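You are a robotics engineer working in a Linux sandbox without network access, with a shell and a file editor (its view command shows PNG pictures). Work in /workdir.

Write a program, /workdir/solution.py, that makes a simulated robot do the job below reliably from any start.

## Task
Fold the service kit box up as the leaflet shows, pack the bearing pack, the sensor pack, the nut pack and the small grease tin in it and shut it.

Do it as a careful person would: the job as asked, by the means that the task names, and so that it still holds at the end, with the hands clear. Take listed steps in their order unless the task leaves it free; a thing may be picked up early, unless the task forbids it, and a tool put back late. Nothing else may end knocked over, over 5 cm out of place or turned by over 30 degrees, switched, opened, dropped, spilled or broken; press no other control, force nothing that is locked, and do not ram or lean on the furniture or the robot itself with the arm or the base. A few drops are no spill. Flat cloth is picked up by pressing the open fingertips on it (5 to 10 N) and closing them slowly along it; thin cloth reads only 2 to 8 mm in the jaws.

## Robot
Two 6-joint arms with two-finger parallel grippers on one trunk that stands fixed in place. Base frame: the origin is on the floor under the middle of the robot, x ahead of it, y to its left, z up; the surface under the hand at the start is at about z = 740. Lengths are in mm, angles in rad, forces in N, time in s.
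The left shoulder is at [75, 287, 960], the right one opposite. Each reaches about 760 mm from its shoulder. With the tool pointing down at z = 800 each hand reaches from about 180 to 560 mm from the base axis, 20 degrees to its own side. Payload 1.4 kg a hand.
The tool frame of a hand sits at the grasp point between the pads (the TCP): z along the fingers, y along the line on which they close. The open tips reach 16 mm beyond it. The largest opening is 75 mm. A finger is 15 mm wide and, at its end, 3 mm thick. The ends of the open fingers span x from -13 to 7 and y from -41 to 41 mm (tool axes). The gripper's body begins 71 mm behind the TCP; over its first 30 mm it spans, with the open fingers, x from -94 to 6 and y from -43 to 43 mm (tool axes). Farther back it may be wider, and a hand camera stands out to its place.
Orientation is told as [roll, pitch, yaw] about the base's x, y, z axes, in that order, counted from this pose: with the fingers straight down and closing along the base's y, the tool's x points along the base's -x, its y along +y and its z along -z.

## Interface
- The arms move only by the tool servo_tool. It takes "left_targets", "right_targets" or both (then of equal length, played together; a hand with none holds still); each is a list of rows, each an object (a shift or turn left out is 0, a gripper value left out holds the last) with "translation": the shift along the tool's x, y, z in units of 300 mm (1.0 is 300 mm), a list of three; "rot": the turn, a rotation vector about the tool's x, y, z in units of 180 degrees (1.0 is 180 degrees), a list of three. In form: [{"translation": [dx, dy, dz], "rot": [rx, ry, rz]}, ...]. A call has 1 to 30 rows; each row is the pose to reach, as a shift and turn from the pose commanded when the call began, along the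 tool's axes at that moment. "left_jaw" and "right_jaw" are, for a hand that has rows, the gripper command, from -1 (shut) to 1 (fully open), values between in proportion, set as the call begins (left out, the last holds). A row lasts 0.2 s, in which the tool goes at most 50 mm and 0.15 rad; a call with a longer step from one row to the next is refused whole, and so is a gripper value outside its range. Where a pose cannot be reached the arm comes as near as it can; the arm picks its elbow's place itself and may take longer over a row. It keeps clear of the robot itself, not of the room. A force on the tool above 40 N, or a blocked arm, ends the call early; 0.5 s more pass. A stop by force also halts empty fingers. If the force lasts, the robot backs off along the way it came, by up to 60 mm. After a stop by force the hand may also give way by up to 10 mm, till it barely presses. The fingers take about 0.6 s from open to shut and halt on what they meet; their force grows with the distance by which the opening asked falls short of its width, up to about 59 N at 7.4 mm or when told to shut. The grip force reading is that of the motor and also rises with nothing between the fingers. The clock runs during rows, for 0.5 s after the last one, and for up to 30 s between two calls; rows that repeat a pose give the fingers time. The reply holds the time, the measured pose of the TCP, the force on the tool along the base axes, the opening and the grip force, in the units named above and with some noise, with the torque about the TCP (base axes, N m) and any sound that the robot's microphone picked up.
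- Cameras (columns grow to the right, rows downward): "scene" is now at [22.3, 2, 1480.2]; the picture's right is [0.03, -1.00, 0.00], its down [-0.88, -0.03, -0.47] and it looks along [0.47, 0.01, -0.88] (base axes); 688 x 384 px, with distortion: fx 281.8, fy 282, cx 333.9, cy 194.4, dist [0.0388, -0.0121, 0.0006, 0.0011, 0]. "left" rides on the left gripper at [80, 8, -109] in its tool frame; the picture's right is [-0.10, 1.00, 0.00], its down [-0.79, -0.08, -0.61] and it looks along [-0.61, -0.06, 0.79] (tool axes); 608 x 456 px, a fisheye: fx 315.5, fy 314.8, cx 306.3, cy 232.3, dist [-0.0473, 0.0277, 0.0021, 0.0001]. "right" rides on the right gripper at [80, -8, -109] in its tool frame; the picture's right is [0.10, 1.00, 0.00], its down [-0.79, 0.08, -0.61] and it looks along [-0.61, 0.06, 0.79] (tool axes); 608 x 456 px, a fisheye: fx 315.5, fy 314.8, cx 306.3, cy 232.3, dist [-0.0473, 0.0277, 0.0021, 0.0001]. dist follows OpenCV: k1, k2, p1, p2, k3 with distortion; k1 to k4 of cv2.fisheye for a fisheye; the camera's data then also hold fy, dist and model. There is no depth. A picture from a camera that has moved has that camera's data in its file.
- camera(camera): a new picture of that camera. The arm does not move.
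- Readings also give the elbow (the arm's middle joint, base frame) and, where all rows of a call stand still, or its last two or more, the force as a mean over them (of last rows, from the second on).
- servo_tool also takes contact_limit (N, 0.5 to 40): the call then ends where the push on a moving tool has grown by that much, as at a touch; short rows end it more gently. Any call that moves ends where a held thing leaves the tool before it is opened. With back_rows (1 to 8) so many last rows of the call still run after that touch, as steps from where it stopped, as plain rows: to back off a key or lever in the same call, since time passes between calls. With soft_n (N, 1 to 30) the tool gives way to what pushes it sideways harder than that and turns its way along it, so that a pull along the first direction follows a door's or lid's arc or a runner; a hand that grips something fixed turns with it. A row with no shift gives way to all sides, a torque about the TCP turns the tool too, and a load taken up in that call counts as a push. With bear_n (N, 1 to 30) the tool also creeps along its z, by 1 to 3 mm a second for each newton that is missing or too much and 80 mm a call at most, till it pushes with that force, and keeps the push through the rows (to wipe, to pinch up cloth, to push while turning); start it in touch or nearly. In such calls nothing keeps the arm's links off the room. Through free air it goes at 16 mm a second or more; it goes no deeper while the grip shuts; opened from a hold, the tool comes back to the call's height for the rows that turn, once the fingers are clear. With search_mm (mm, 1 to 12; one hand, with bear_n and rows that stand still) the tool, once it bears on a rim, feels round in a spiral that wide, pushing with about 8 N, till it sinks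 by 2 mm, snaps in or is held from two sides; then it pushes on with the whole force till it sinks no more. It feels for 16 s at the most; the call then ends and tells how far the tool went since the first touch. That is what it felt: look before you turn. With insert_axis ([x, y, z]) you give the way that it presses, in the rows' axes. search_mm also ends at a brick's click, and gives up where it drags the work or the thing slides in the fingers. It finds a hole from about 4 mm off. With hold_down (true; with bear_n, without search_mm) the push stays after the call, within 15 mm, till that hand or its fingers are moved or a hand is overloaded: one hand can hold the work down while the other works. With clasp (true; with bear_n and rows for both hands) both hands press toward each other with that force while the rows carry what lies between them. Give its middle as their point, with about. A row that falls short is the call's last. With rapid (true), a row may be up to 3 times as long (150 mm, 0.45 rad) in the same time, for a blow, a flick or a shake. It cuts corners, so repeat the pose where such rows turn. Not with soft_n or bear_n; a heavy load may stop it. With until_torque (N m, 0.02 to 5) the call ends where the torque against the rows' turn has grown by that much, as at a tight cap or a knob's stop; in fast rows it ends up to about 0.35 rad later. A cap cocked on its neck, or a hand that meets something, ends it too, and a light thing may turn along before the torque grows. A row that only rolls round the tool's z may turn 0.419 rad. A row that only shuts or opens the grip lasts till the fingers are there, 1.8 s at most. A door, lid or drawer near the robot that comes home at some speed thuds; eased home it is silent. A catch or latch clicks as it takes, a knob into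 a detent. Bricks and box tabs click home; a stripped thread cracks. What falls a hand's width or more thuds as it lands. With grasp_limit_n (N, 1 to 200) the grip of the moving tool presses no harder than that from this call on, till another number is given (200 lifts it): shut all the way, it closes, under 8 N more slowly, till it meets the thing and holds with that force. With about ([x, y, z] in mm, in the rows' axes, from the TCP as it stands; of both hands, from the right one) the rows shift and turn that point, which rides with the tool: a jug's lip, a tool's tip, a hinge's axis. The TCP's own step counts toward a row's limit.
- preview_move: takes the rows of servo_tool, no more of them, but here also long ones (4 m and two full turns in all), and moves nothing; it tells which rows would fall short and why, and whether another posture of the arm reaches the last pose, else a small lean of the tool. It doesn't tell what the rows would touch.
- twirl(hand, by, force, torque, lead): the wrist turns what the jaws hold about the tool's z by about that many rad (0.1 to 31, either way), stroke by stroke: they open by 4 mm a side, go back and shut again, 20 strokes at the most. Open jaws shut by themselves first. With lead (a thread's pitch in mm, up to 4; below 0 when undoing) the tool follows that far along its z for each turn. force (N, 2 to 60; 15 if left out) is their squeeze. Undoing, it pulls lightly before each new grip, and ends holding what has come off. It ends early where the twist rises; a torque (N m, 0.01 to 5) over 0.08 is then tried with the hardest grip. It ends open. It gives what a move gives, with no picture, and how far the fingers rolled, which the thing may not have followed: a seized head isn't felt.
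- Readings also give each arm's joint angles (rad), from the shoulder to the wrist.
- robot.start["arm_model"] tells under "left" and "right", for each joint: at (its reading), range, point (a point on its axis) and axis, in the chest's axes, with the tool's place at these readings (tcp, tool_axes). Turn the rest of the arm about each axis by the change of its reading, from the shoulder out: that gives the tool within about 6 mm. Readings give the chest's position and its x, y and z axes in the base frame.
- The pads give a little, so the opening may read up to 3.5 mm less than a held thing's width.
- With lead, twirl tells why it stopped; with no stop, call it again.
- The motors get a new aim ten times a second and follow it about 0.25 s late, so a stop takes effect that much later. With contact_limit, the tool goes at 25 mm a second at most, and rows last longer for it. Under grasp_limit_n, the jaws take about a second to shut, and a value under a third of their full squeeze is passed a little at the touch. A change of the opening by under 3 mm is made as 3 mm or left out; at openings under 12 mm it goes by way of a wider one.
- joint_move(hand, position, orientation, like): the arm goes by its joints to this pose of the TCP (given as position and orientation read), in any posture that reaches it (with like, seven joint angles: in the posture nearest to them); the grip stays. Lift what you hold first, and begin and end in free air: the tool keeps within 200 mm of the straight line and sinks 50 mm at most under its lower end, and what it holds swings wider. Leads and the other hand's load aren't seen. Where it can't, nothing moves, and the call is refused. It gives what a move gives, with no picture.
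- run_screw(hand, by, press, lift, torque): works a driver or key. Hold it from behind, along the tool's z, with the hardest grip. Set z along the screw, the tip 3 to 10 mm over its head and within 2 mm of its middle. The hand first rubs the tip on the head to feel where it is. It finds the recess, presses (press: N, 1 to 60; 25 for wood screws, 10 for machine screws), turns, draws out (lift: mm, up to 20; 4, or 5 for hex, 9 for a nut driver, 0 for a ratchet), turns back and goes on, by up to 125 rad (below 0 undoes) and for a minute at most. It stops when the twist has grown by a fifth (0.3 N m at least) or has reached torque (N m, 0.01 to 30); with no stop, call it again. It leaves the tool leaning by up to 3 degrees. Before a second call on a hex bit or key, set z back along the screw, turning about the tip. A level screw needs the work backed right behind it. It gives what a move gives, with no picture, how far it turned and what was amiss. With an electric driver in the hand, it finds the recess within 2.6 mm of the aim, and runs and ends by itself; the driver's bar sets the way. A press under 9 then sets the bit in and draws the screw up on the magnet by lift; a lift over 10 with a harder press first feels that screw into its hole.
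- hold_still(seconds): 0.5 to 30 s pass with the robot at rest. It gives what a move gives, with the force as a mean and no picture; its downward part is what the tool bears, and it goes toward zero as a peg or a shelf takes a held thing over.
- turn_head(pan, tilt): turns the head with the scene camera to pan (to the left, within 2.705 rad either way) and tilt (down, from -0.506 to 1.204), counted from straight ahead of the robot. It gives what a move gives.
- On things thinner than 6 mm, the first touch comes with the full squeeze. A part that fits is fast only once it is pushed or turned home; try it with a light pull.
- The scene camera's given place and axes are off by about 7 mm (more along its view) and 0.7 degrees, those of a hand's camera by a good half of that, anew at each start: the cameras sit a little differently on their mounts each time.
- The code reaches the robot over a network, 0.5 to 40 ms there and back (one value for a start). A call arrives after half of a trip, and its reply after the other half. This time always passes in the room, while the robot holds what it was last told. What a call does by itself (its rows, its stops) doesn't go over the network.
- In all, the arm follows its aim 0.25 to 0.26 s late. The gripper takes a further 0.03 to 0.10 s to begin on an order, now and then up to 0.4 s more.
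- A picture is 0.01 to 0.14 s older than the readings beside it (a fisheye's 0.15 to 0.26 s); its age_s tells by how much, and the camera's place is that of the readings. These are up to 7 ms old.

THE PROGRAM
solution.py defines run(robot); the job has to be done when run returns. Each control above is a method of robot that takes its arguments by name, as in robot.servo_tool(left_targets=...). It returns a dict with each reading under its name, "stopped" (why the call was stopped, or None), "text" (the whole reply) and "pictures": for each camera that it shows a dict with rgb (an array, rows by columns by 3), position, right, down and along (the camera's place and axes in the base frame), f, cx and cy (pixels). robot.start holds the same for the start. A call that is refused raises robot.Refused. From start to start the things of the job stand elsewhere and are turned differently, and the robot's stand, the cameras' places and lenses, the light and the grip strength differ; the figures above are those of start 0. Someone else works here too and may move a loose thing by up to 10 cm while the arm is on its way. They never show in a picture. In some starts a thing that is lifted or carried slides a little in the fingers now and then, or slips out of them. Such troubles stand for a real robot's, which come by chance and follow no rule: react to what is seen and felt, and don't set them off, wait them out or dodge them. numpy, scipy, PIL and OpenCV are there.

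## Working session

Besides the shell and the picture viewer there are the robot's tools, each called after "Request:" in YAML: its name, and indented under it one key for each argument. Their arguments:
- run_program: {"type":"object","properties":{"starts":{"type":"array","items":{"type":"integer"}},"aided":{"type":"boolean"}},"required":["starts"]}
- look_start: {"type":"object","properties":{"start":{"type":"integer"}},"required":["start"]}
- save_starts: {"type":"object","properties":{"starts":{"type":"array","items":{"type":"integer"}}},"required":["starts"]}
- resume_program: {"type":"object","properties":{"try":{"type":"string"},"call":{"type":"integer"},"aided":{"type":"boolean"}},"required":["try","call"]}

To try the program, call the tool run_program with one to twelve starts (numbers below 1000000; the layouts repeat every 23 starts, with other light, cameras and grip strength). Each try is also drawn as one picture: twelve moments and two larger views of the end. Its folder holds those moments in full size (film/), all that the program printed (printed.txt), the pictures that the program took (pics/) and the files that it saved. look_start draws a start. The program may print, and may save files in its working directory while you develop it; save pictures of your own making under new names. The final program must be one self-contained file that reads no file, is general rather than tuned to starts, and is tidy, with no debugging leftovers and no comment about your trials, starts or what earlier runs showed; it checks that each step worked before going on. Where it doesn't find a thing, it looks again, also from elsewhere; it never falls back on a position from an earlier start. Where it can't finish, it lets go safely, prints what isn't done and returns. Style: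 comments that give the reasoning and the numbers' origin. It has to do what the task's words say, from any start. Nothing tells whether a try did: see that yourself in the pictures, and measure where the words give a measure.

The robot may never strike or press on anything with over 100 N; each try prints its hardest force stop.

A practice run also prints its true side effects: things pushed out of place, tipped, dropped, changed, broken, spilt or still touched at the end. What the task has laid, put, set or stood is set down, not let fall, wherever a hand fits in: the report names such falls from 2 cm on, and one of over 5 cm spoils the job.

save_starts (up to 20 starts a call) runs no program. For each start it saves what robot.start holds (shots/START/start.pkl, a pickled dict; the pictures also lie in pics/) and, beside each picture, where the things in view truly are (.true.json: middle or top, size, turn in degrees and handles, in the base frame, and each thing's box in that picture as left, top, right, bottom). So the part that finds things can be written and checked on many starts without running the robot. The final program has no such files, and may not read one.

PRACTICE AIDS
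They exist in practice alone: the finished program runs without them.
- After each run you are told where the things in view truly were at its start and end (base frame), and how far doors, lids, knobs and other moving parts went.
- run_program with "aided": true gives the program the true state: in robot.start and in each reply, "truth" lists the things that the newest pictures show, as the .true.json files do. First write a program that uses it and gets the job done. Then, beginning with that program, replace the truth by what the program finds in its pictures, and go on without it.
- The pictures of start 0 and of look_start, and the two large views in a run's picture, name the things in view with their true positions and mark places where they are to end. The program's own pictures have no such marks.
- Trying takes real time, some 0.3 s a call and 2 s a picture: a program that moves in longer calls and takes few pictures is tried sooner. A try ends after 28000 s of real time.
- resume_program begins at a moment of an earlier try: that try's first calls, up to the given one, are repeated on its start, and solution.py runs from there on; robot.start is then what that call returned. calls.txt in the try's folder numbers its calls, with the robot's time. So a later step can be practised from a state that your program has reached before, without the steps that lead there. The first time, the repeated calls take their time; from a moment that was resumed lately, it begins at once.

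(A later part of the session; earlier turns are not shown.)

```bash
cd /workdir && cat src/f2_carry.py src/d_space.py
```

```text
# ---------------------------------------------------------------- carrying the items

LOWERING = 5                       # so many of put_plan's steps come after the item is over its place
ITEM_GRIP = 12                     # N: several times an item's weight, and gentle on a carton
# Two rows of two in the box's frame, each good for any item laid lengthwise: the fingers find room between the rows
# and at the walls. Each item has its own first choice, and they are packed in this order, the far ones first.
SLOTS = {"nut pack": (39, 34), "bearing pack": (-39, 34), "small grease tin": (39, -22), "sensor pack": (-39, -22)}


def grasps(item):
    """Ways to hold an item by two opposite sides: cost, the key in the item's frame, and the width between the pads."""
    ways = []
    for yaw in range(0, 360, 30 if item.round else 90):
        width = item.width if yaw % 180 == 0 else item.length
        # Leaning outward lengthens the reach; at 51 degrees the camera is just above the table.
        for lean in (0, -15, 15, -30, -44, -51) if width < 68 else ():
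            R = rz(np.radians(yaw)) @ axes(-UP, (0, 1, 0)) @ ry(np.radians(lean))
            ahead = 7 * sin(abs(lean)) / cos(lean)
            for short in (0, 7, 16)[:1 if lean > -30 else 2 if item.round else 3]:
                tip = rz(np.radians(yaw))[:, 1] * np.sign(lean) * (ahead - short) + UP * (2 + 6 * sin(abs(lean)) + 4 * (lean < -50))
                ways.append((abs(lean) / 3 + short + (width - item.width), (key_at(np.eye(4), tip, R), width)))
    return ways


def pick_plan(box, pose, grasp, width):
    key, wide = Key(pose @ grasp.pose), min(width + 24, 75)
    touching = ["table"] + [name for name in PANELS if box.lies_flat(name)]
    steps = [Step(key.shifted(height * UP), wide, box, touching, exact=not height) for height in (75, 22, 0)]
    return steps + [Step(key, width, box, touching, grip=ITEM_GRIP)]


def put_plan(box, pose, grasp, width, goal):
    """Carry it low, and high only where a wall is to be crossed: what slips out should not fall far."""
    touching = ["table"] + [name for name in PANELS if box.lies_flat(name)]
    way = [blend(pose, goal, s) for s in np.linspace(0, 1, int(separation(pose, goal)[0] / 35) + 2)]
    near = box.gaps(np.array([(*T[:2, 3], TABLE + 35, 75) for T in way]))[~among(touching)].min(0, initial=1) < 0
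    over = ITEM_HEIGHT + 8 + 40 * (np.convolve(near, (1, 1, 0))[1:-1] > 0)
    yielding = touching + ["back ear+", "back ear-"]

    def step(T, height, press=0, **manner):
        key = Key(raised(T @ grasp.pose, height), (0, 0, -press))
        return Step(key, width, box, touching if height > 10 else yielding, grip=ITEM_GRIP, **manner)

    steps = [step(T, height, speed=90, spin=45) for T, height in zip(way, over)]
    steps += [step(goal, over[-1] - 6, exact=True), step(goal, 6), step(goal, -1, 3, speed=20)]
    steps += [Step(step(goal, height).key, width + 9, box, yielding) for height in (0, over[-1] + 30)]
    return steps


def rakes(item, eyes, hand):
    """Options for drawing an item toward a shoulder: the tool's orientation, a way on which the item meets nothing,
    the item's half length along it, and by how much the fingertips reach beyond its far edge."""
    outward, room, options = unit((item.pose[:3, 3] - shoulder(hand)) * (1, 1, 0)), distance_to(footprint(eyes.box)), []
    for swerve in (0, -25, 25, -50, 50, -75, 75):
        way = -rz(np.radians(swerve)) @ outward
        slant = abs(way @ item.pose[:3, :2]) + 1e-6
        half = item.width / 2 if item.round else min(item.width / 2 / slant[0], item.length / 2 / slant[1])
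        later = frame(30 * way) @ item.pose
        rim = apply(later, item.rim(0))
        if min(on_map(image, rim).min() for image in (room, eyes.from_edge, eyes.to_leaflet)) > 3 and free_of(item, later, eyes.items.values(), 3):
            options += [(40 * (1 + way @ outward) + lean / 6 + cost, (axes(outward * sin(lean) - UP * cos(lean), UP) @ rz(np.radians(roll)), way, half, over))
                        for lean in (15, 30, 45, 55, 62, 68) for roll in range(0, 360, 45) for cost, over in ((0, 15), (15, 8), (60, -6))]
    return options


def rake_plan(box, pose, R, way, half, over):
    """Shut fingers lie on an item's far edge and draw it along. Where they only reach its top, they have to press
    harder to cling. The stroke is such that they would still be 18 mm from its near edge, where it tips, if it stayed."""
    stroke, press = min(over + 2 * half - 18, 45), 3 if over > 0 else 9
    height = np.clip(ITEM_HEIGHT + 2 - over * R[2, 2] / (R[:, 2] @ way - 1e-3), 10, ITEM_HEIGHT + 2)
    key = key_at(np.eye(4), pose[:3, 3] + height * UP - (half + over) * way, R)
    steps = [Step(key.shifted(z * UP), 0, box, exact=z < 20) for z in (70, 12)]
    # The table's friction is 0.6 of what presses on it.
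    steps += [Step(key.shifted(way * far).pushing(down * (0.6 * pull * way - UP)), 0, box, ["table"], speed=15)
              for far, down, pull in ((0, press, 0), (stroke, press, 1), (stroke, press, 0), (stroke, 0, 0))]
    return steps + [Step(key.shifted(way * stroke + 70 * UP), 0, box)]


def free_of(item, pose, others, margin):
    rim = np.column_stack([apply(pose, item.rim(0)), np.zeros(24)])
    return all(other.gaps(rim).min() > margin for other in others if other is not item and other.pose is not None)


def slots(item, eyes):
    """Places in the box, with their cost: the free slots, or else wherever the other items have left room."""
    regular = [(cost + 6 * (name != item.name), np.add(slot, shift)) for name, slot in SLOTS.items()
               for cost, shift in ((0, (0, 0)), (12, (0, 5)), (12, (0, -5)))]
    anywhere = [(0, (x, y)) for x in np.linspace(-1, 1, 7) * (77 - item.length / 2) for y in (-28, -22, 6, 34, 38)]
    for spots in (regular, anywhere):
        goals = [(cost, eyes.box.base @ frame((*spot, CARD), rz(np.radians(yaw))))
                 for cost, spot in spots for yaw in (range(0, 360, 30) if item.round else (90, 270))]
        goals = [goal for goal in goals if free_of(item, goal[1], eyes.items.values(), 4)]
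        if goals:
            return goals
    raise Defeat(f"the box has no room left for the {item.name}")


def spare_places(item, eyes, room):
    """Places on the table within easy reach, with their cost; `room` maps the distance from where the box will be."""
    goals = []
    for spot in MAP[::5, ::5].reshape(-1, 2):
        reach = min(np.linalg.norm(spot - shoulder(hand)[:2]) for hand in HANDS)
        way = np.linalg.norm(spot - item.pose[:2, 3])
        if 230 < reach < 590 and 40 < way < 450 and min(on_map(image, [spot])[0] for image in (room, eyes.from_edge)) > 20:
            for yaw in np.radians((0, 90)):
                pose = on_table(*spot, yaw)
                rim = apply(pose, item.rim(0))
                margin = min(on_map(room, rim).min() + 15, on_map(eyes.from_edge, rim).min(), on_map(eyes.to_leaflet, rim).min() - 40)
                if margin > 15 and free_of(item, pose, eyes.items.values(), 25):
                    cost = way / 25 + max(reach - 480, 0) / 8 + max(35 - margin, 0) / 2
                    goals += [(cost, pose), (cost, pose @ frame(R=rz(np.pi)))]
    return sorted(goals, key=lambda goal: goal[0])[:60]


# ---------------------------------------------------------------- keeping clear

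class Step:
    """A key of a hand, with its opening, the box as it then is, and the panels that its fingers may touch.

    The hand gets there at `speed` (mm/s) and `spin` (degrees/s), and stays for `hold` seconds. With `grip` (N) the
    fingers shut on the way; `opening` then is the width that they are expected to stop at. Along `steer` the key's
    force is only a guess, to be corrected by where the hand gets to. An `exact` step is corrected till the hand is
    there; at one that `weighs`, the force is read, and what it has in excess is taken off the next steps' pressing.
    """

    def __init__(self, key, opening, box, touching=(), speed=60, spin=35, grip=None, hold=0, steer=None, exact=False, weighs=False):
        self.key, self.opening, self.box, self.touching = key, opening, box, list(touching)
        self.speed, self.spin, self.grip, self.hold = speed, spin, grip, hold
        self.steer, self.exact, self.weighs = steer, exact, weighs

    def runs_into(self, other):
        """Whether the next step may follow in the same move."""
        return (not (self.hold or self.exact or self.weighs) and other.steer is None and (self.grip or other.opening == self.opening)
                and (other.speed, other.spin, other.grip) == (self.speed, self.spin, self.grip))


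def drawn_out(step, way, box=None):
    """The step that has the fingers drawn back along their length."""
    return Step(step.key.shifted(-way * step.key.pose[:3, 2]), step.opening, box or step.box)


def self_clearance(balls, other):
    """The gap beyond what the robot itself insists on: 30 mm to its trunk, 22 between the hands, 62 between the links."""
    least = trunk_gap(balls) - 30
    if other is None:
        return least
    return min(least, ball_gap(*(b + (b > 30) * (0, 0, 0, 20) for b in (balls, other))) - 22)


class Space:
    def __init__(self, arms, eyes):
        self.arms, self.eyes = arms, eyes
        self.grip = dict.fromkeys(HANDS, 200)
        self.chance = np.random.default_rng(0)

    def body(self, hand):
        return arm_balls(hand, self.arms.goal[hand], self.arms.opening(hand))

    def clearance(self, hand, q, pose, opening, box, touching=(), other=None):
        """The least gap between an arm and all else, beyond the margin that each thing needs."""
        balls = arm_balls(hand, q, opening)
        least = self_clearance(balls, other)
        tool = hand_balls(hand, opening)
        balls[:len(tool)] = place_balls(pose, tool)
        fingers = 2 * len(FINGER)
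        gaps = np.vstack([box.gaps(balls), balls[:, 2] - balls[:, 3] - TABLE, self.eyes.other_gaps(balls)])
        gaps[np.append(among(touching), ["table" in touching, False]), :len(tool) if "body" in touching else fingers] = np.inf
        return min(least, gaps[:, :fingers].min() - 2, gaps[:, fingers:].min() - 8)

    def postures(self, hand, key):
        """The motor angles for a key, those that are aimed at to get its force, and the room to the limits."""
        q, room = self.arms.joints_for(hand, key.pose)
        if room < 0 or not key.force.any():
            return q, q, room
        aim = q + joint_torques(hand, q, key.force, key.point) / STIFFNESS
        return q, aim, min(room, joint_room(aim) + 0.04, 0.5 - abs(aim - q).max())

    def ease(self, hand, steps, other=None, at_least=0):
        """How comfortably a hand can do these steps: 0 just about, 45 at best; None if worse than at_least."""
        joints, reach, clear = [], 25, 20
        for step in steps:
            q, aim, room = self.postures(hand, step.key)
            reach = min(reach, 100 * room - 4)
            if reach < 0 or reach + clear < at_least or (joints and abs(q - joints[-1][0]).max() > 2):
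                return None
            joints.append((q, aim))
        for (q, aim), step in zip(joints, steps):
            clear = min(clear, self.clearance(hand, q, step.key.pose, step.opening, step.box, step.touching, other))
            if aim is not q:
                # The robot judges its own body's safety by the aim.
                clear = min(clear, self_clearance(arm_balls(hand, aim, step.opening), other))
            if clear < 0 or reach + clear < at_least:
                return None
        return reach + clear

    def choose(self, hand, options, plan, other=None, merit=-np.inf):
        """Of the options (cost, arguments of plan), the best one's steps, arguments and merit; None if none has this merit."""
        best = None
        for cost, arguments in sorted(options, key=lambda option: option[0]):
            if 45 - cost <= merit:
                break
            steps = plan(*arguments)
            ease = self.ease(hand, steps, other, merit + cost)
            if ease is not None:
                merit = ease - cost
                best = steps, arguments, merit
        return best

    def swept(self, hand, steps):
        return np.vstack([arm_balls(hand, q, step.opening) for step in steps
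                          for q in self.postures(hand, step.key)[:1 + step.key.force.any()]])

    def route(self, hand, goal, opening):
        """Joint angles that lead clear of everything to the goal: straight, or by two trees that grow together."""
        start, other, errors = self.arms.goal[hand], self.body(OTHER[hand]), self.eyes.errors(hand)

        def gap(q):
            return self.clearance(hand, q, true_pose(hand, q, errors), opening, self.eyes.box, (), other)

        ends = [(q, gap(q)) for q in (start, goal)]

        def free(a, b):
            for s in self.chance.permutation(np.linspace(0, 1, int(abs(b - a).max() / 0.04) + 2)):
                q = a + (b - a) * s
                # The margin is 15 mm, but grows from what the two ends have: quickly, if such a way is to be found.
                if gap(q) < min(15, *(clear - 2 + (60 if attempt < 60 else 15) * abs(q - end).max() for end, clear in ends)):
                    return False
            return True

        trees = [[start]], [[goal]]
        for attempt in range(400):
            first, second = trees[attempt % 2], trees[1 - attempt % 2]
            if attempt:
                lift = self.chance.uniform(0, 0.5) * np.array([0, -1, 0, 1, 0, 0])
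                q = first[0][0] + (second[0][0] - first[0][0]) * self.chance.uniform(0, 0.6) + lift
                q = np.clip(q + self.chance.normal(0, 0.05 + attempt / 400, 6), Q_LOW + 0.05, Q_HIGH - 0.05)
                branch = min(first, key=lambda path: np.linalg.norm(path[-1] - q))
                if not free(branch[-1], q):
                    continue
                first.append(branch + [q])
            for branch in sorted(second, key=lambda path: np.linalg.norm(path[-1] - first[-1][-1]))[:2]:
                if free(first[-1][-1], branch[-1]):
                    path = (first[-1] + branch[::-1])[::-1 if attempt % 2 else 1]
                    short = [0]
                    while short[-1] < len(path) - 1:
                        short.append(next(i for i in range(len(path) - 1, 0, -1)
                                          if i == short[-1] + 1 or free(path[short[-1]], path[i])))
                    return [path[i] for i in short[1:]]
        raise Trouble(f"the {hand} arm finds no free way")

    def travel(self, hand, pose, opening):
        """Take a hand through free air to a pose."""
        for _ in range(3):
            goal, room = self.arms.joints_for(hand, pose)
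            if room < 0:
                raise Trouble(f"a pose is out of the {hand} arm's reach")
            path = self.route(hand, goal, max(opening, self.arms.opening(hand)))
            if self.arms.move_joints(hand, path, {hand: opening} if opening != self.arms.jaw[hand] else None):
                return
        raise Trouble(f"the {hand} arm is stopped on its way")

    def approach(self, hand, plan, arguments):
        """Go to where a plan begins and look: gives its steps for the box as the hand's own camera sees it."""
        before = self.eyes.box
        first = plan(before, *arguments)[0]
        self.travel(hand, first.key.pose, first.opening)
        self.confirm(hand, before.base)
        if max(abs(before.angles[name] - self.eyes.box.angles[name]) for name in CREASES) > 15:
            raise Trouble("the box is not folded as it was")
        steps = plan(self.eyes.box, *arguments)
        steps[0].exact = True
        return steps

    def confirm(self, hand, base):
        """Look with a hand's camera, and make sure that the box is still about there."""
        self.eyes.glance(hand)
        if self.eyes.lost:
            # Seen from close by, one panel that is off its angle can spoil the whole fit.
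            self.eyes.glance("scene")
        shift, angle = separation(base, self.eyes.box.base)
        if self.eyes.lost or shift > 15 or angle > 0.1:
            raise Trouble("the box is not where it was")

    def withdraw(self, hand, way=55):
        """Stop pressing, let go, and draw the fingers out along their length, or else upward."""
        key = self.arms.aim(hand).pushing((0, 0, 0))
        holds = self.arms.jaw[hand] < self.arms.opening(hand) - 1.5
        self.arms.move(jaws={hand: min(self.arms.opening(hand) + 16, 75)} if holds else None, rest=4 if holds else 0, **{hand: key})
        for shift in (-way * key.pose[:3, 2], way * UP, way * unit(shoulder(hand) + 300 * UP - key.pose[:3, 3])):
            if self.arms.joints_for(hand, key.shifted(shift).pose)[1] > 0.02:
                return self.arms.move(**{hand: key.shifted(shift)})

    def perform(self, hand, steps):
        """Do steps, as many as may be in one move; True if none was stopped."""
        keys, extra, excess = [], 0.0, 0.0
        for step, following in zip(steps, steps[1:] + [None]):
            if step.steer is not None:
                extra = self.steer(hand, step, extra)
                continue
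            keys.append(step.key.pushing(step.key.force + UP * np.clip(-step.key.force[2], 0, excess)))
            jaw = 0 if step.grip else step.opening
            grip = step.grip or 200              # 200 N lifts the limit
            changes = abs(jaw - self.arms.jaw[hand]) > 1 or grip != self.grip[hand]
            if VERBOSE: following = None  # DEV
            if not changes and following and step.runs_into(following):
                continue
            self.grip[hand] = grip
            if not self.arms.move(step.speed, step.spin, {hand: jaw} if changes else None, grip if changes else None,
                                  (7 if step.grip else 3) if changes else 1, **{hand: keys}):
                return False
            keys = []
            if VERBOSE: self.eyes.note(f"step {steps.index(step)}", hand)  # DEV
            if step.weighs:
                # In a stiff posture a few mm of error make many newtons. The reading's friction accounts for 3 N.
                excess = np.clip(self.arms.reply[hand + "_contact_force"][2] + step.key.force[2] - 3, 0, 16)
                if excess: print(f"excess {excess:.0f}")  # DEV
            if step.exact:
                self.arms.settle(hand)
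                if VERBOSE: self.eyes.note("exact", hand)  # DEV
            if step.hold:
                self.arms.wait(step.hold)
                self.eyes.note("held", hand)  # DEV
        return True

    def steer(self, hand, step, extra):
        """Push with the step's force and `extra` newtons more; return the extra that it truly needs."""
        key, guess = step.key, step.key.force @ step.steer
        for pause in [0] + [step.hold / 3] * 3 * (step.hold > 0):
            self.arms.move(step.speed, step.spin, rest=1 + int(pause / ROW_TIME), **{hand: key.pushing(key.force + extra * step.steer)})
            lag = self.arms.lag(hand) @ step.steer
            give = 1000 * (joint_torques(hand, self.arms.goal[hand], step.steer, key.point) ** 2 / STIFFNESS).sum()
            if len(VERBOSE) > 1: self.eyes.note(f"steer {guess:.1f}{extra:+.1f} lag {lag:.1f} give {give:.1f}", hand)  # DEV
            extra = np.clip(extra + 0.7 * lag / max(give, 1), -guess, guess + 2)
        return extra

    def view(self, hand, target, wanted):
        """Bring a hand's camera to look at a point along about this direction; False if it cannot."""
        lens, now = self.eyes.belief.mount[hand][:3, 3], self.arms.pose(hand)
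        gaze = unit((-0.35, 0, 0.94))          # in the tool's frame: just above the fingers in the picture

        def plan(R, distance):
            return [Step(Key(frame(target - R @ (lens + distance * gaze), R)), 75, self.eyes.box)]

        options = [(np.degrees(np.arccos(np.clip(R @ gaze @ unit(wanted), -1, 1))) / 1.5 + 4 * separation(now, frame(R=R))[1] + (distance - 290) / 12,
                    (R, distance)) for _, R in leanings(np.eye(4), UP, 0) for distance in (290, 370, 470)]
        choice = self.choose(hand, options, plan)
        if choice is not None:
            self.make_room(hand, choice[0])
            self.travel(hand, choice[0][0].key.pose, 75)
        return choice is not None

    def make_room(self, hand, steps):
        if self_clearance(self.body(OTHER[hand]), self.swept(hand, steps[::2] + steps[-1:])) < 15:
            self.park(OTHER[hand])

    def park(self, hand):
        """Out to its own side, where it hides nothing from the head's camera and leaves the other arm room."""
        self.travel(hand, frame((300, -470 * SIGN[hand], 1000), axes(-UP, (-1, 0.6 * SIGN[hand], 0))), self.arms.jaw[hand])


def leanings(base, towards, tilt):
    """Tool orientations with their cost; free of cost is leaning the fingers by `tilt` degrees along `towards`."""
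    wanted = unit(towards) * sin(tilt) - UP * cos(tilt)
    options = []
    for lean, count in ((0, 1), (15, 6), (30, 12), (45, 12)):
        for around in np.arange(count) * 360 / count:
            z = np.array([sin(lean) * cos(around), sin(lean) * sin(around), -cos(lean)])
            cost = np.degrees(np.arccos(np.clip(z @ wanted, -1, 1))) / 3
            options += [(cost, base[:3, :3] @ axes(z, (cos(roll), sin(roll), 0))) for roll in range(0, 360, 45)]
    return options
```

```bash
cd /workdir && cat src/c_arms.py src/b_box.py
```

```text
# ---------------------------------------------------------------- moving the arms
# The joints are springs with friction. To exert a force, the aim is set off by the joints' give under it,
# and to get where it is told, each joint is aimed beyond its goal by the play that friction leaves.

STIFFNESS = np.array([80, 80, 80, 10, 10, 10.0])               # N m / rad, from lag against force readings
PLAY = np.array([0.004, 0.009, 0.008, 0.006, 0.004, 0.006])     # rad, from lag in free air
AIM_LOW, AIM_HIGH = Q_LOW - (0, 0, 0.1, 0, 0, 0) + 0.005, Q_HIGH - 0.005
ROW_TIME = 0.2


class Key:
    """A pose of a hand, with the force that it is to exert at a point of the tool."""

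    def __init__(self, pose, force=(0, 0, 0), point=(0, 0, TIP)):
        self.pose, self.force, self.point = pose, np.asarray(force, float), np.asarray(point, float)

    def pushing(self, force):
        return Key(self.pose, force, self.point)

    def shifted(self, shift):
        return Key(frame(shift) @ self.pose, (0, 0, 0), self.point)


def key_at(base, place, R, point=(0, 0, TIP), force=(0, 0, 0)):
    """The key that has a point of the tool at a place; place, R and force are in the frame `base`."""
    return Key(base @ frame(np.asarray(place, float) - R @ point, R), turn(base, force), point)


def short_rows(paths):
    """The poses that follow the first one of each path, with more between them where needed: a row may be 50 mm and 0.15 rad long."""
    rows = {hand: [] for hand in paths}
    for legs in zip(*(zip(poses, poses[1:]) for poses in paths.values())):
        count = int((np.array([separation(a, b) for a, b in legs]) / (48, 0.145)).max()) + 1
        for hand, (a, b) in zip(paths, legs):
            rows[hand] += [blend(a, b, (i + 1) / count) for i in range(count)]
    return rows


class Arms:
    def __init__(self, robot, errors):
        self.robot, self.errors, self.reply = robot, errors, robot.start
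        self.carrying, self.clicks = False, 0
        self.command, self.goal, self.play, self.trim, self.key = {}, {}, {}, {}, {}
        self.jaw = {hand: self.opening(hand) for hand in HANDS}
        for hand in HANDS:
            self.restart(hand)

    def restart(self, hand, command=None):
        """Go on from where the hand stands. After a call that ended early, that is the robot's command, too."""
        self.command[hand] = read_pose(self.reply, hand) if command is None else command
        self.goal[hand], self.play[hand], self.trim[hand] = self.joints(hand), np.zeros(6), np.zeros(6)
        self.key[hand] = Key(self.pose(hand))

    def joints(self, hand):
        return solve(hand, read_pose(self.reply, hand))[0]

    def pose(self, hand):
        return true_pose(hand, self.joints(hand), self.errors(hand))

    def opening(self, hand):
        return self.reply[hand + "_opening"]

    def joints_for(self, hand, pose):
        return motor_angles(hand, pose, self.errors(hand))

    def aim(self, hand):
        """The key that the hand was last led to, by what is now known of the arm's errors."""
        return Key(true_pose(hand, self.goal[hand], self.errors(hand)), self.key[hand].force, self.key[hand].point)

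    def move(self, speed=80, spin=40, jaws=None, grip=None, rest=1, **paths):
        """Lead hands through lists of keys, in step, at so many mm and degrees a second."""
        paths = {hand: [self.aim(hand)] + (keys if isinstance(keys, list) else [keys]) for hand, keys in paths.items()}
        rows = {hand: [] for hand in paths}
        for i in range(max(len(keys) for keys in paths.values()) - 1):
            legs = {hand: (keys[min(i, len(keys) - 1)], keys[min(i + 1, len(keys) - 1)]) for hand, keys in paths.items()}
            count = 1
            for a, b in legs.values():
                way = np.linalg.norm(apply(a.pose, b.point) - apply(b.pose, b.point))
                angle = np.degrees(separation(a.pose, b.pose)[1])
                # Forces change by 4 N a row at most, so that nothing is struck.
                count = max(count, way / (speed * ROW_TIME), angle / (spin * ROW_TIME), np.linalg.norm(a.force - b.force) / 4)
            for hand, (a, b) in legs.items():
                for s in np.linspace(0, 1, int(np.ceil(count)) + 1)[1:]:
                    q, room = self.joints_for(hand, blend(a.pose, b.pose, s, b.point))
                    if room < 0:
                        raise Trouble(f"a pose is out of the {hand} arm's reach")
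                    torques = (1 - s) * joint_torques(hand, q, a.force, a.point) + s * joint_torques(hand, q, b.force, b.point)
                    rows[hand].append((q, torques / STIFFNESS + self.trim[hand]))
        for hand, keys in paths.items():
            self.key[hand] = keys[-1]
        return self.play_rows(rows, jaws, grip, rest)

    def lag(self, hand):
        key = self.key[hand]
        return apply(key.pose, key.point) - apply(self.pose(hand), key.point)

    def settle(self, hand, tries=3):
        """Aim past the key by what the hand lags behind it, so that it gets there against friction and light loads."""
        for _ in range(tries):
            lag, force = np.linalg.norm(self.lag(hand)), self.reply[hand + "_contact_force"]
            # A fingertip that stands on the table has got as near as it can.
            if lag < (8 if force[2] > 8 else 1):
                break
            # More would wind the arm up like a spring, to strike whatever lies behind when the hand slips off.
            if np.linalg.norm(force) > 16:
                raise Trouble(f"the {hand} hand is held up")
            # What the play can take of it is undone when the joint turns back; the rest stays.
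            offset = self.play[hand] + 0.8 * (self.goal[hand] - self.joints(hand))
            self.play[hand] = np.clip(offset, -PLAY, PLAY)
            self.trim[hand] = np.clip(self.trim[hand] + offset - self.play[hand], -10 * PLAY - 0.03, 10 * PLAY + 0.03)
            self.move(**{hand: self.key[hand]})

    def move_joints(self, hand, path, jaws=None):
        """Go through free air along a line of joint angles."""
        rows = []
        for a, b in zip([self.goal[hand]] + path[:-1], path):
            count = int(max(abs(b - a).max() / 0.1, separation(forward(hand, a), forward(hand, b))[0] / 32)) + 1
            rows += [(a + (b - a) * s, np.zeros(6)) for s in np.linspace(0, 1, count + 1)[1:]]
        self.key[hand], self.trim[hand] = Key(true_pose(hand, path[-1], self.errors(hand))), np.zeros(6)
        return self.play_rows({hand: rows}, jaws, None, 2)

    def play_rows(self, rows, jaws, grip, rest):
        """Send rows of (joint angles, give); True if they ran to their end."""
        aims = {hand: [self.command[hand]] for hand in rows}
        for hand, steps in rows.items():
            for q, give in steps + steps[-1:] * rest:
                self.play[hand] = np.clip(self.play[hand] + 3 * (q - self.goal[hand]), -PLAY, PLAY)
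                self.goal[hand] = q
                aims[hand].append(forward(hand, np.clip(q + self.play[hand] + give, AIM_LOW, AIM_HIGH)))
        extras = {} if grip is None else {"grasp_limit_n": grip}
        for hand, opening in (jaws or {}).items():
            extras[hand + "_jaw"], self.jaw[hand] = min(opening / 37.5 - 1, 1.0), opening
        aims = short_rows(aims)
        while any(aims.values()):
            for hand, poses in aims.items():
                steps = [inverse(self.command[hand]) @ T for T in poses[:30]]
                extras[hand + "_targets"] = [{"translation": (T[:3, 3] / 300).tolist(), "rot": (rotvec(T[:3, :3]) / np.pi).tolist()}
                                             for T in steps]
            try:
                self.take(self.robot.servo_tool(**extras))
            except self.robot.Refused as refusal:
                for hand in aims:
                    self.restart(hand, self.command[hand])
                raise Trouble(f"a move was refused: {refusal}") from None
            for hand, poses in aims.items():
                self.command[hand] = poses[:30][-1]
            extras, stop = {}, self.reply["stopped"] or ""
            if "left the tool" in stop and not self.carrying:
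                # Card slides in the fingers by design. The stop has let both arms go slack: take up their forces and go on.
                row = re.search(r"row (\d+)", stop)
                row = max(int(row.group(1)) - 1, 0) if row else len(steps) - 1
                count = len(aims[hand])
                for hand in HANDS:
                    poses = aims.get(hand, [self.command[hand]] * count)[row:]
                    self.command[hand] = read_pose(self.reply, hand)
                    aims[hand] = [blend(self.command[hand], poses[0], s) for s in (0, 0.25, 0.5, 0.75)] + poses
                aims = short_rows(aims)
            elif stop or any("reach" in name for name in self.reply):
                print("STOP", stop, [self.reply[k] for k in self.reply if "reach" in k])  # DEV
                for hand in HANDS if stop else rows:
                    self.restart(hand)
                return False
            else:
                aims = {hand: poses[30:] for hand, poses in aims.items()}
        return True

    def take(self, reply):
        self.reply = reply
        self.clicks += str(reply.get("heard")).count("click")
        if reply.get("heard"): print("heard", reply["heard"])  # DEV

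    def wait(self, seconds):
        self.take(self.robot.hold_still(seconds=seconds))


# ---------------------------------------------------------------- the box
# The blank, measured in pictures of it. Its frame: origin under the middle of the floor, y toward the lid.
# Names end in + or - for the two halves. Each panel: parent, a point of its crease, the way it runs
# from the crease when flat, and its convex outline.

CARD = 3.0


def blank():
    def both(*half):
        return list(half) + [(-x, y) for x, y in half[::-1]]

    panels = {
        "floor": (None, (0, 0), (1, 0), both((91.5, -76.6), (91.5, 76.7))),
        "front": ("floor", (0, -76.6), (0, -1), both((92, -127.55), (92, -76.6))),
        "top": ("front", (0, -127.55), (0, -1), both((89, -134.4), (90, -127.55))),
        "inner": ("top", (0, -134.4), (0, -1), both((86.5, -182.7), (89, -134.4))),
        "back": ("floor", (0, 76.7), (0, 1), both((91, 76.7), (91, 127.4))),
        "lid": ("back", (0, 127.4), (0, 1), both((87, 127.4), (87, 270.4))),
        "flap": ("lid", (0, 270.4), (0, 1), both((82, 270.4), (70, 313.4))),
    }
    for end, s in (("+", 1), ("-", -1)):
        def half(*points):
            return [(s * x, y) for x, y in points[::s]]

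        panels["side" + end] = ("floor", (s * 91.5, 0), (s, 0),
                                half((91.5, -73.2), (142.9, -73.2), (142.9, 73.2), (91.5, 73.2)))
        panels["front ear" + end] = ("side" + end, (s * 117, -73.2), (0, -1),
                                     half((93.5, -131.8), (131.5, -131.8), (141, -112), (141, -73.2), (93.5, -73.2)))
        panels["back ear" + end] = ("side" + end, (s * 117, 73.2), (0, 1),
                                    half((93.5, 73.2), (141, 73.2), (141, 112), (131.5, 131.8), (93.5, 131.8)))
        panels["wing" + end] = ("lid", (s * 87, 199), (s, 0),
                                half((87, 134), (100.5, 139.5), (114, 153), (123, 168), (129.6, 182), (129.6, 248),
                                     (87, 264.3)))
    return panels


class Panel:
    def __init__(self, parent, point, way, outline):
        self.parent = parent
        # The crease's frame: x along the flat panel, z toward the inside of the box; folding turns x toward z.
        self.crease = frame((*point, CARD / 2), axes(UP, (*way, 0)))
        self.outline = np.array(outline, float)
        sides = np.roll(self.outline, -1, 0) - self.outline
        self.normals = sides[:, ::-1] * (1, -1) / np.linalg.norm(sides, axis=1)[:, None]
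        self.offsets = (self.normals * self.outline).sum(1)
        self.length = ((self.outline - point) @ way).max()


PANELS = {name: Panel(*data) for name, data in blank().items()}
CREASES = [name for name in PANELS if name != "floor"]
SIDES = ("side-", "side+")
NORMALS = np.array([np.resize(panel.normals, (7, 2)).T for panel in PANELS.values()])
OFFSETS = np.array([np.resize(panel.offsets, (1, 7)) for panel in PANELS.values()])
# Each panel as a solid: the planes (a, b, c, d) of its rims and faces; inside it, ax + by + cz + d is below 0.
PLANES = np.array([np.vstack([np.column_stack([normals.T, np.zeros(7), -offsets[0]]), (0, 0, -1, 0), (0, 0, 1, -CARD)]).T
                   for normals, offsets in zip(NORMALS, OFFSETS)])


def among(names):
    return np.array([name in names for name in PANELS])


def with_children(name):
    return [name] + [other for child in CREASES if PANELS[child].parent == name for other in with_children(child)]


def panel_frames(base, angles):
    """For each panel, the motion that takes its points in the flat blank to their place."""
    frames = {"floor": base}
    for name in CREASES:
        panel = PANELS[name]
        fold = frame(R=ry(-np.radians(angles[name])))
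        frames[name] = frames[panel.parent] @ panel.crease @ fold @ inverse(panel.crease)
    return frames


class Shape:
    """The box in one pose and state of folding."""

    def __init__(self, base, angles):
        self.base, self.angles = base, dict(angles)
        self.frames = panel_frames(base, angles)
        self.backward = np.array([inverse(self.frames[name]) for name in PANELS])

    def but(self, angles=(), base=None):
        return Shape(self.base if base is None else base, {**self.angles, **dict(angles)})

    def crease(self, name, along=0.0, fold=0.0):
        panel = PANELS[name]
        return self.frames[panel.parent] @ panel.crease @ frame((0, along, 0), ry(-np.radians(fold)))

    def corners(self, name):
        outline = PANELS[name].outline
        return apply(self.frames[name], np.column_stack([outline, np.full(len(outline), CARD / 2)]))

    def lies_flat(self, name):
        return self.frames[name][2, 2] > cos(7) and self.corners(name)[:, 2].max() < TABLE + 20

    def gaps(self, balls):
        """From each panel (rows, in the order of PANELS) to each ball (columns)."""
        p = balls[:, :3] @ self.backward[:, :3, :3].transpose(0, 2, 1) + self.backward[:, None, :3, 3]
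        beside = np.maximum((p[..., :2] @ NORMALS - OFFSETS).max(2), 0)
        return np.hypot(beside, p[..., 2] - CARD / 2) - balls[:, 3] - CARD / 2

    def hits(self, origin, rays, names=PANELS):
        """How far each ray (columns) goes till it meets each of these panels (rows); infinite where it misses."""
        chosen = among(names)
        back, planes = self.backward[chosen], PLANES[chosen]
        room = -(back @ np.append(origin, 1))[:, None] @ planes
        rate = rays.astype(np.float32) @ (back[:, :3, :3].transpose(0, 2, 1) @ planes[:, :3]).astype(np.float32)
        way = room.astype(np.float32) / (rate + 1e-12)
        enter, leave = np.where(rate < 0, way, 0).max(2), np.where(rate < 0, np.inf, way).min(2)
        return np.where(enter < leave, enter, np.inf)
```

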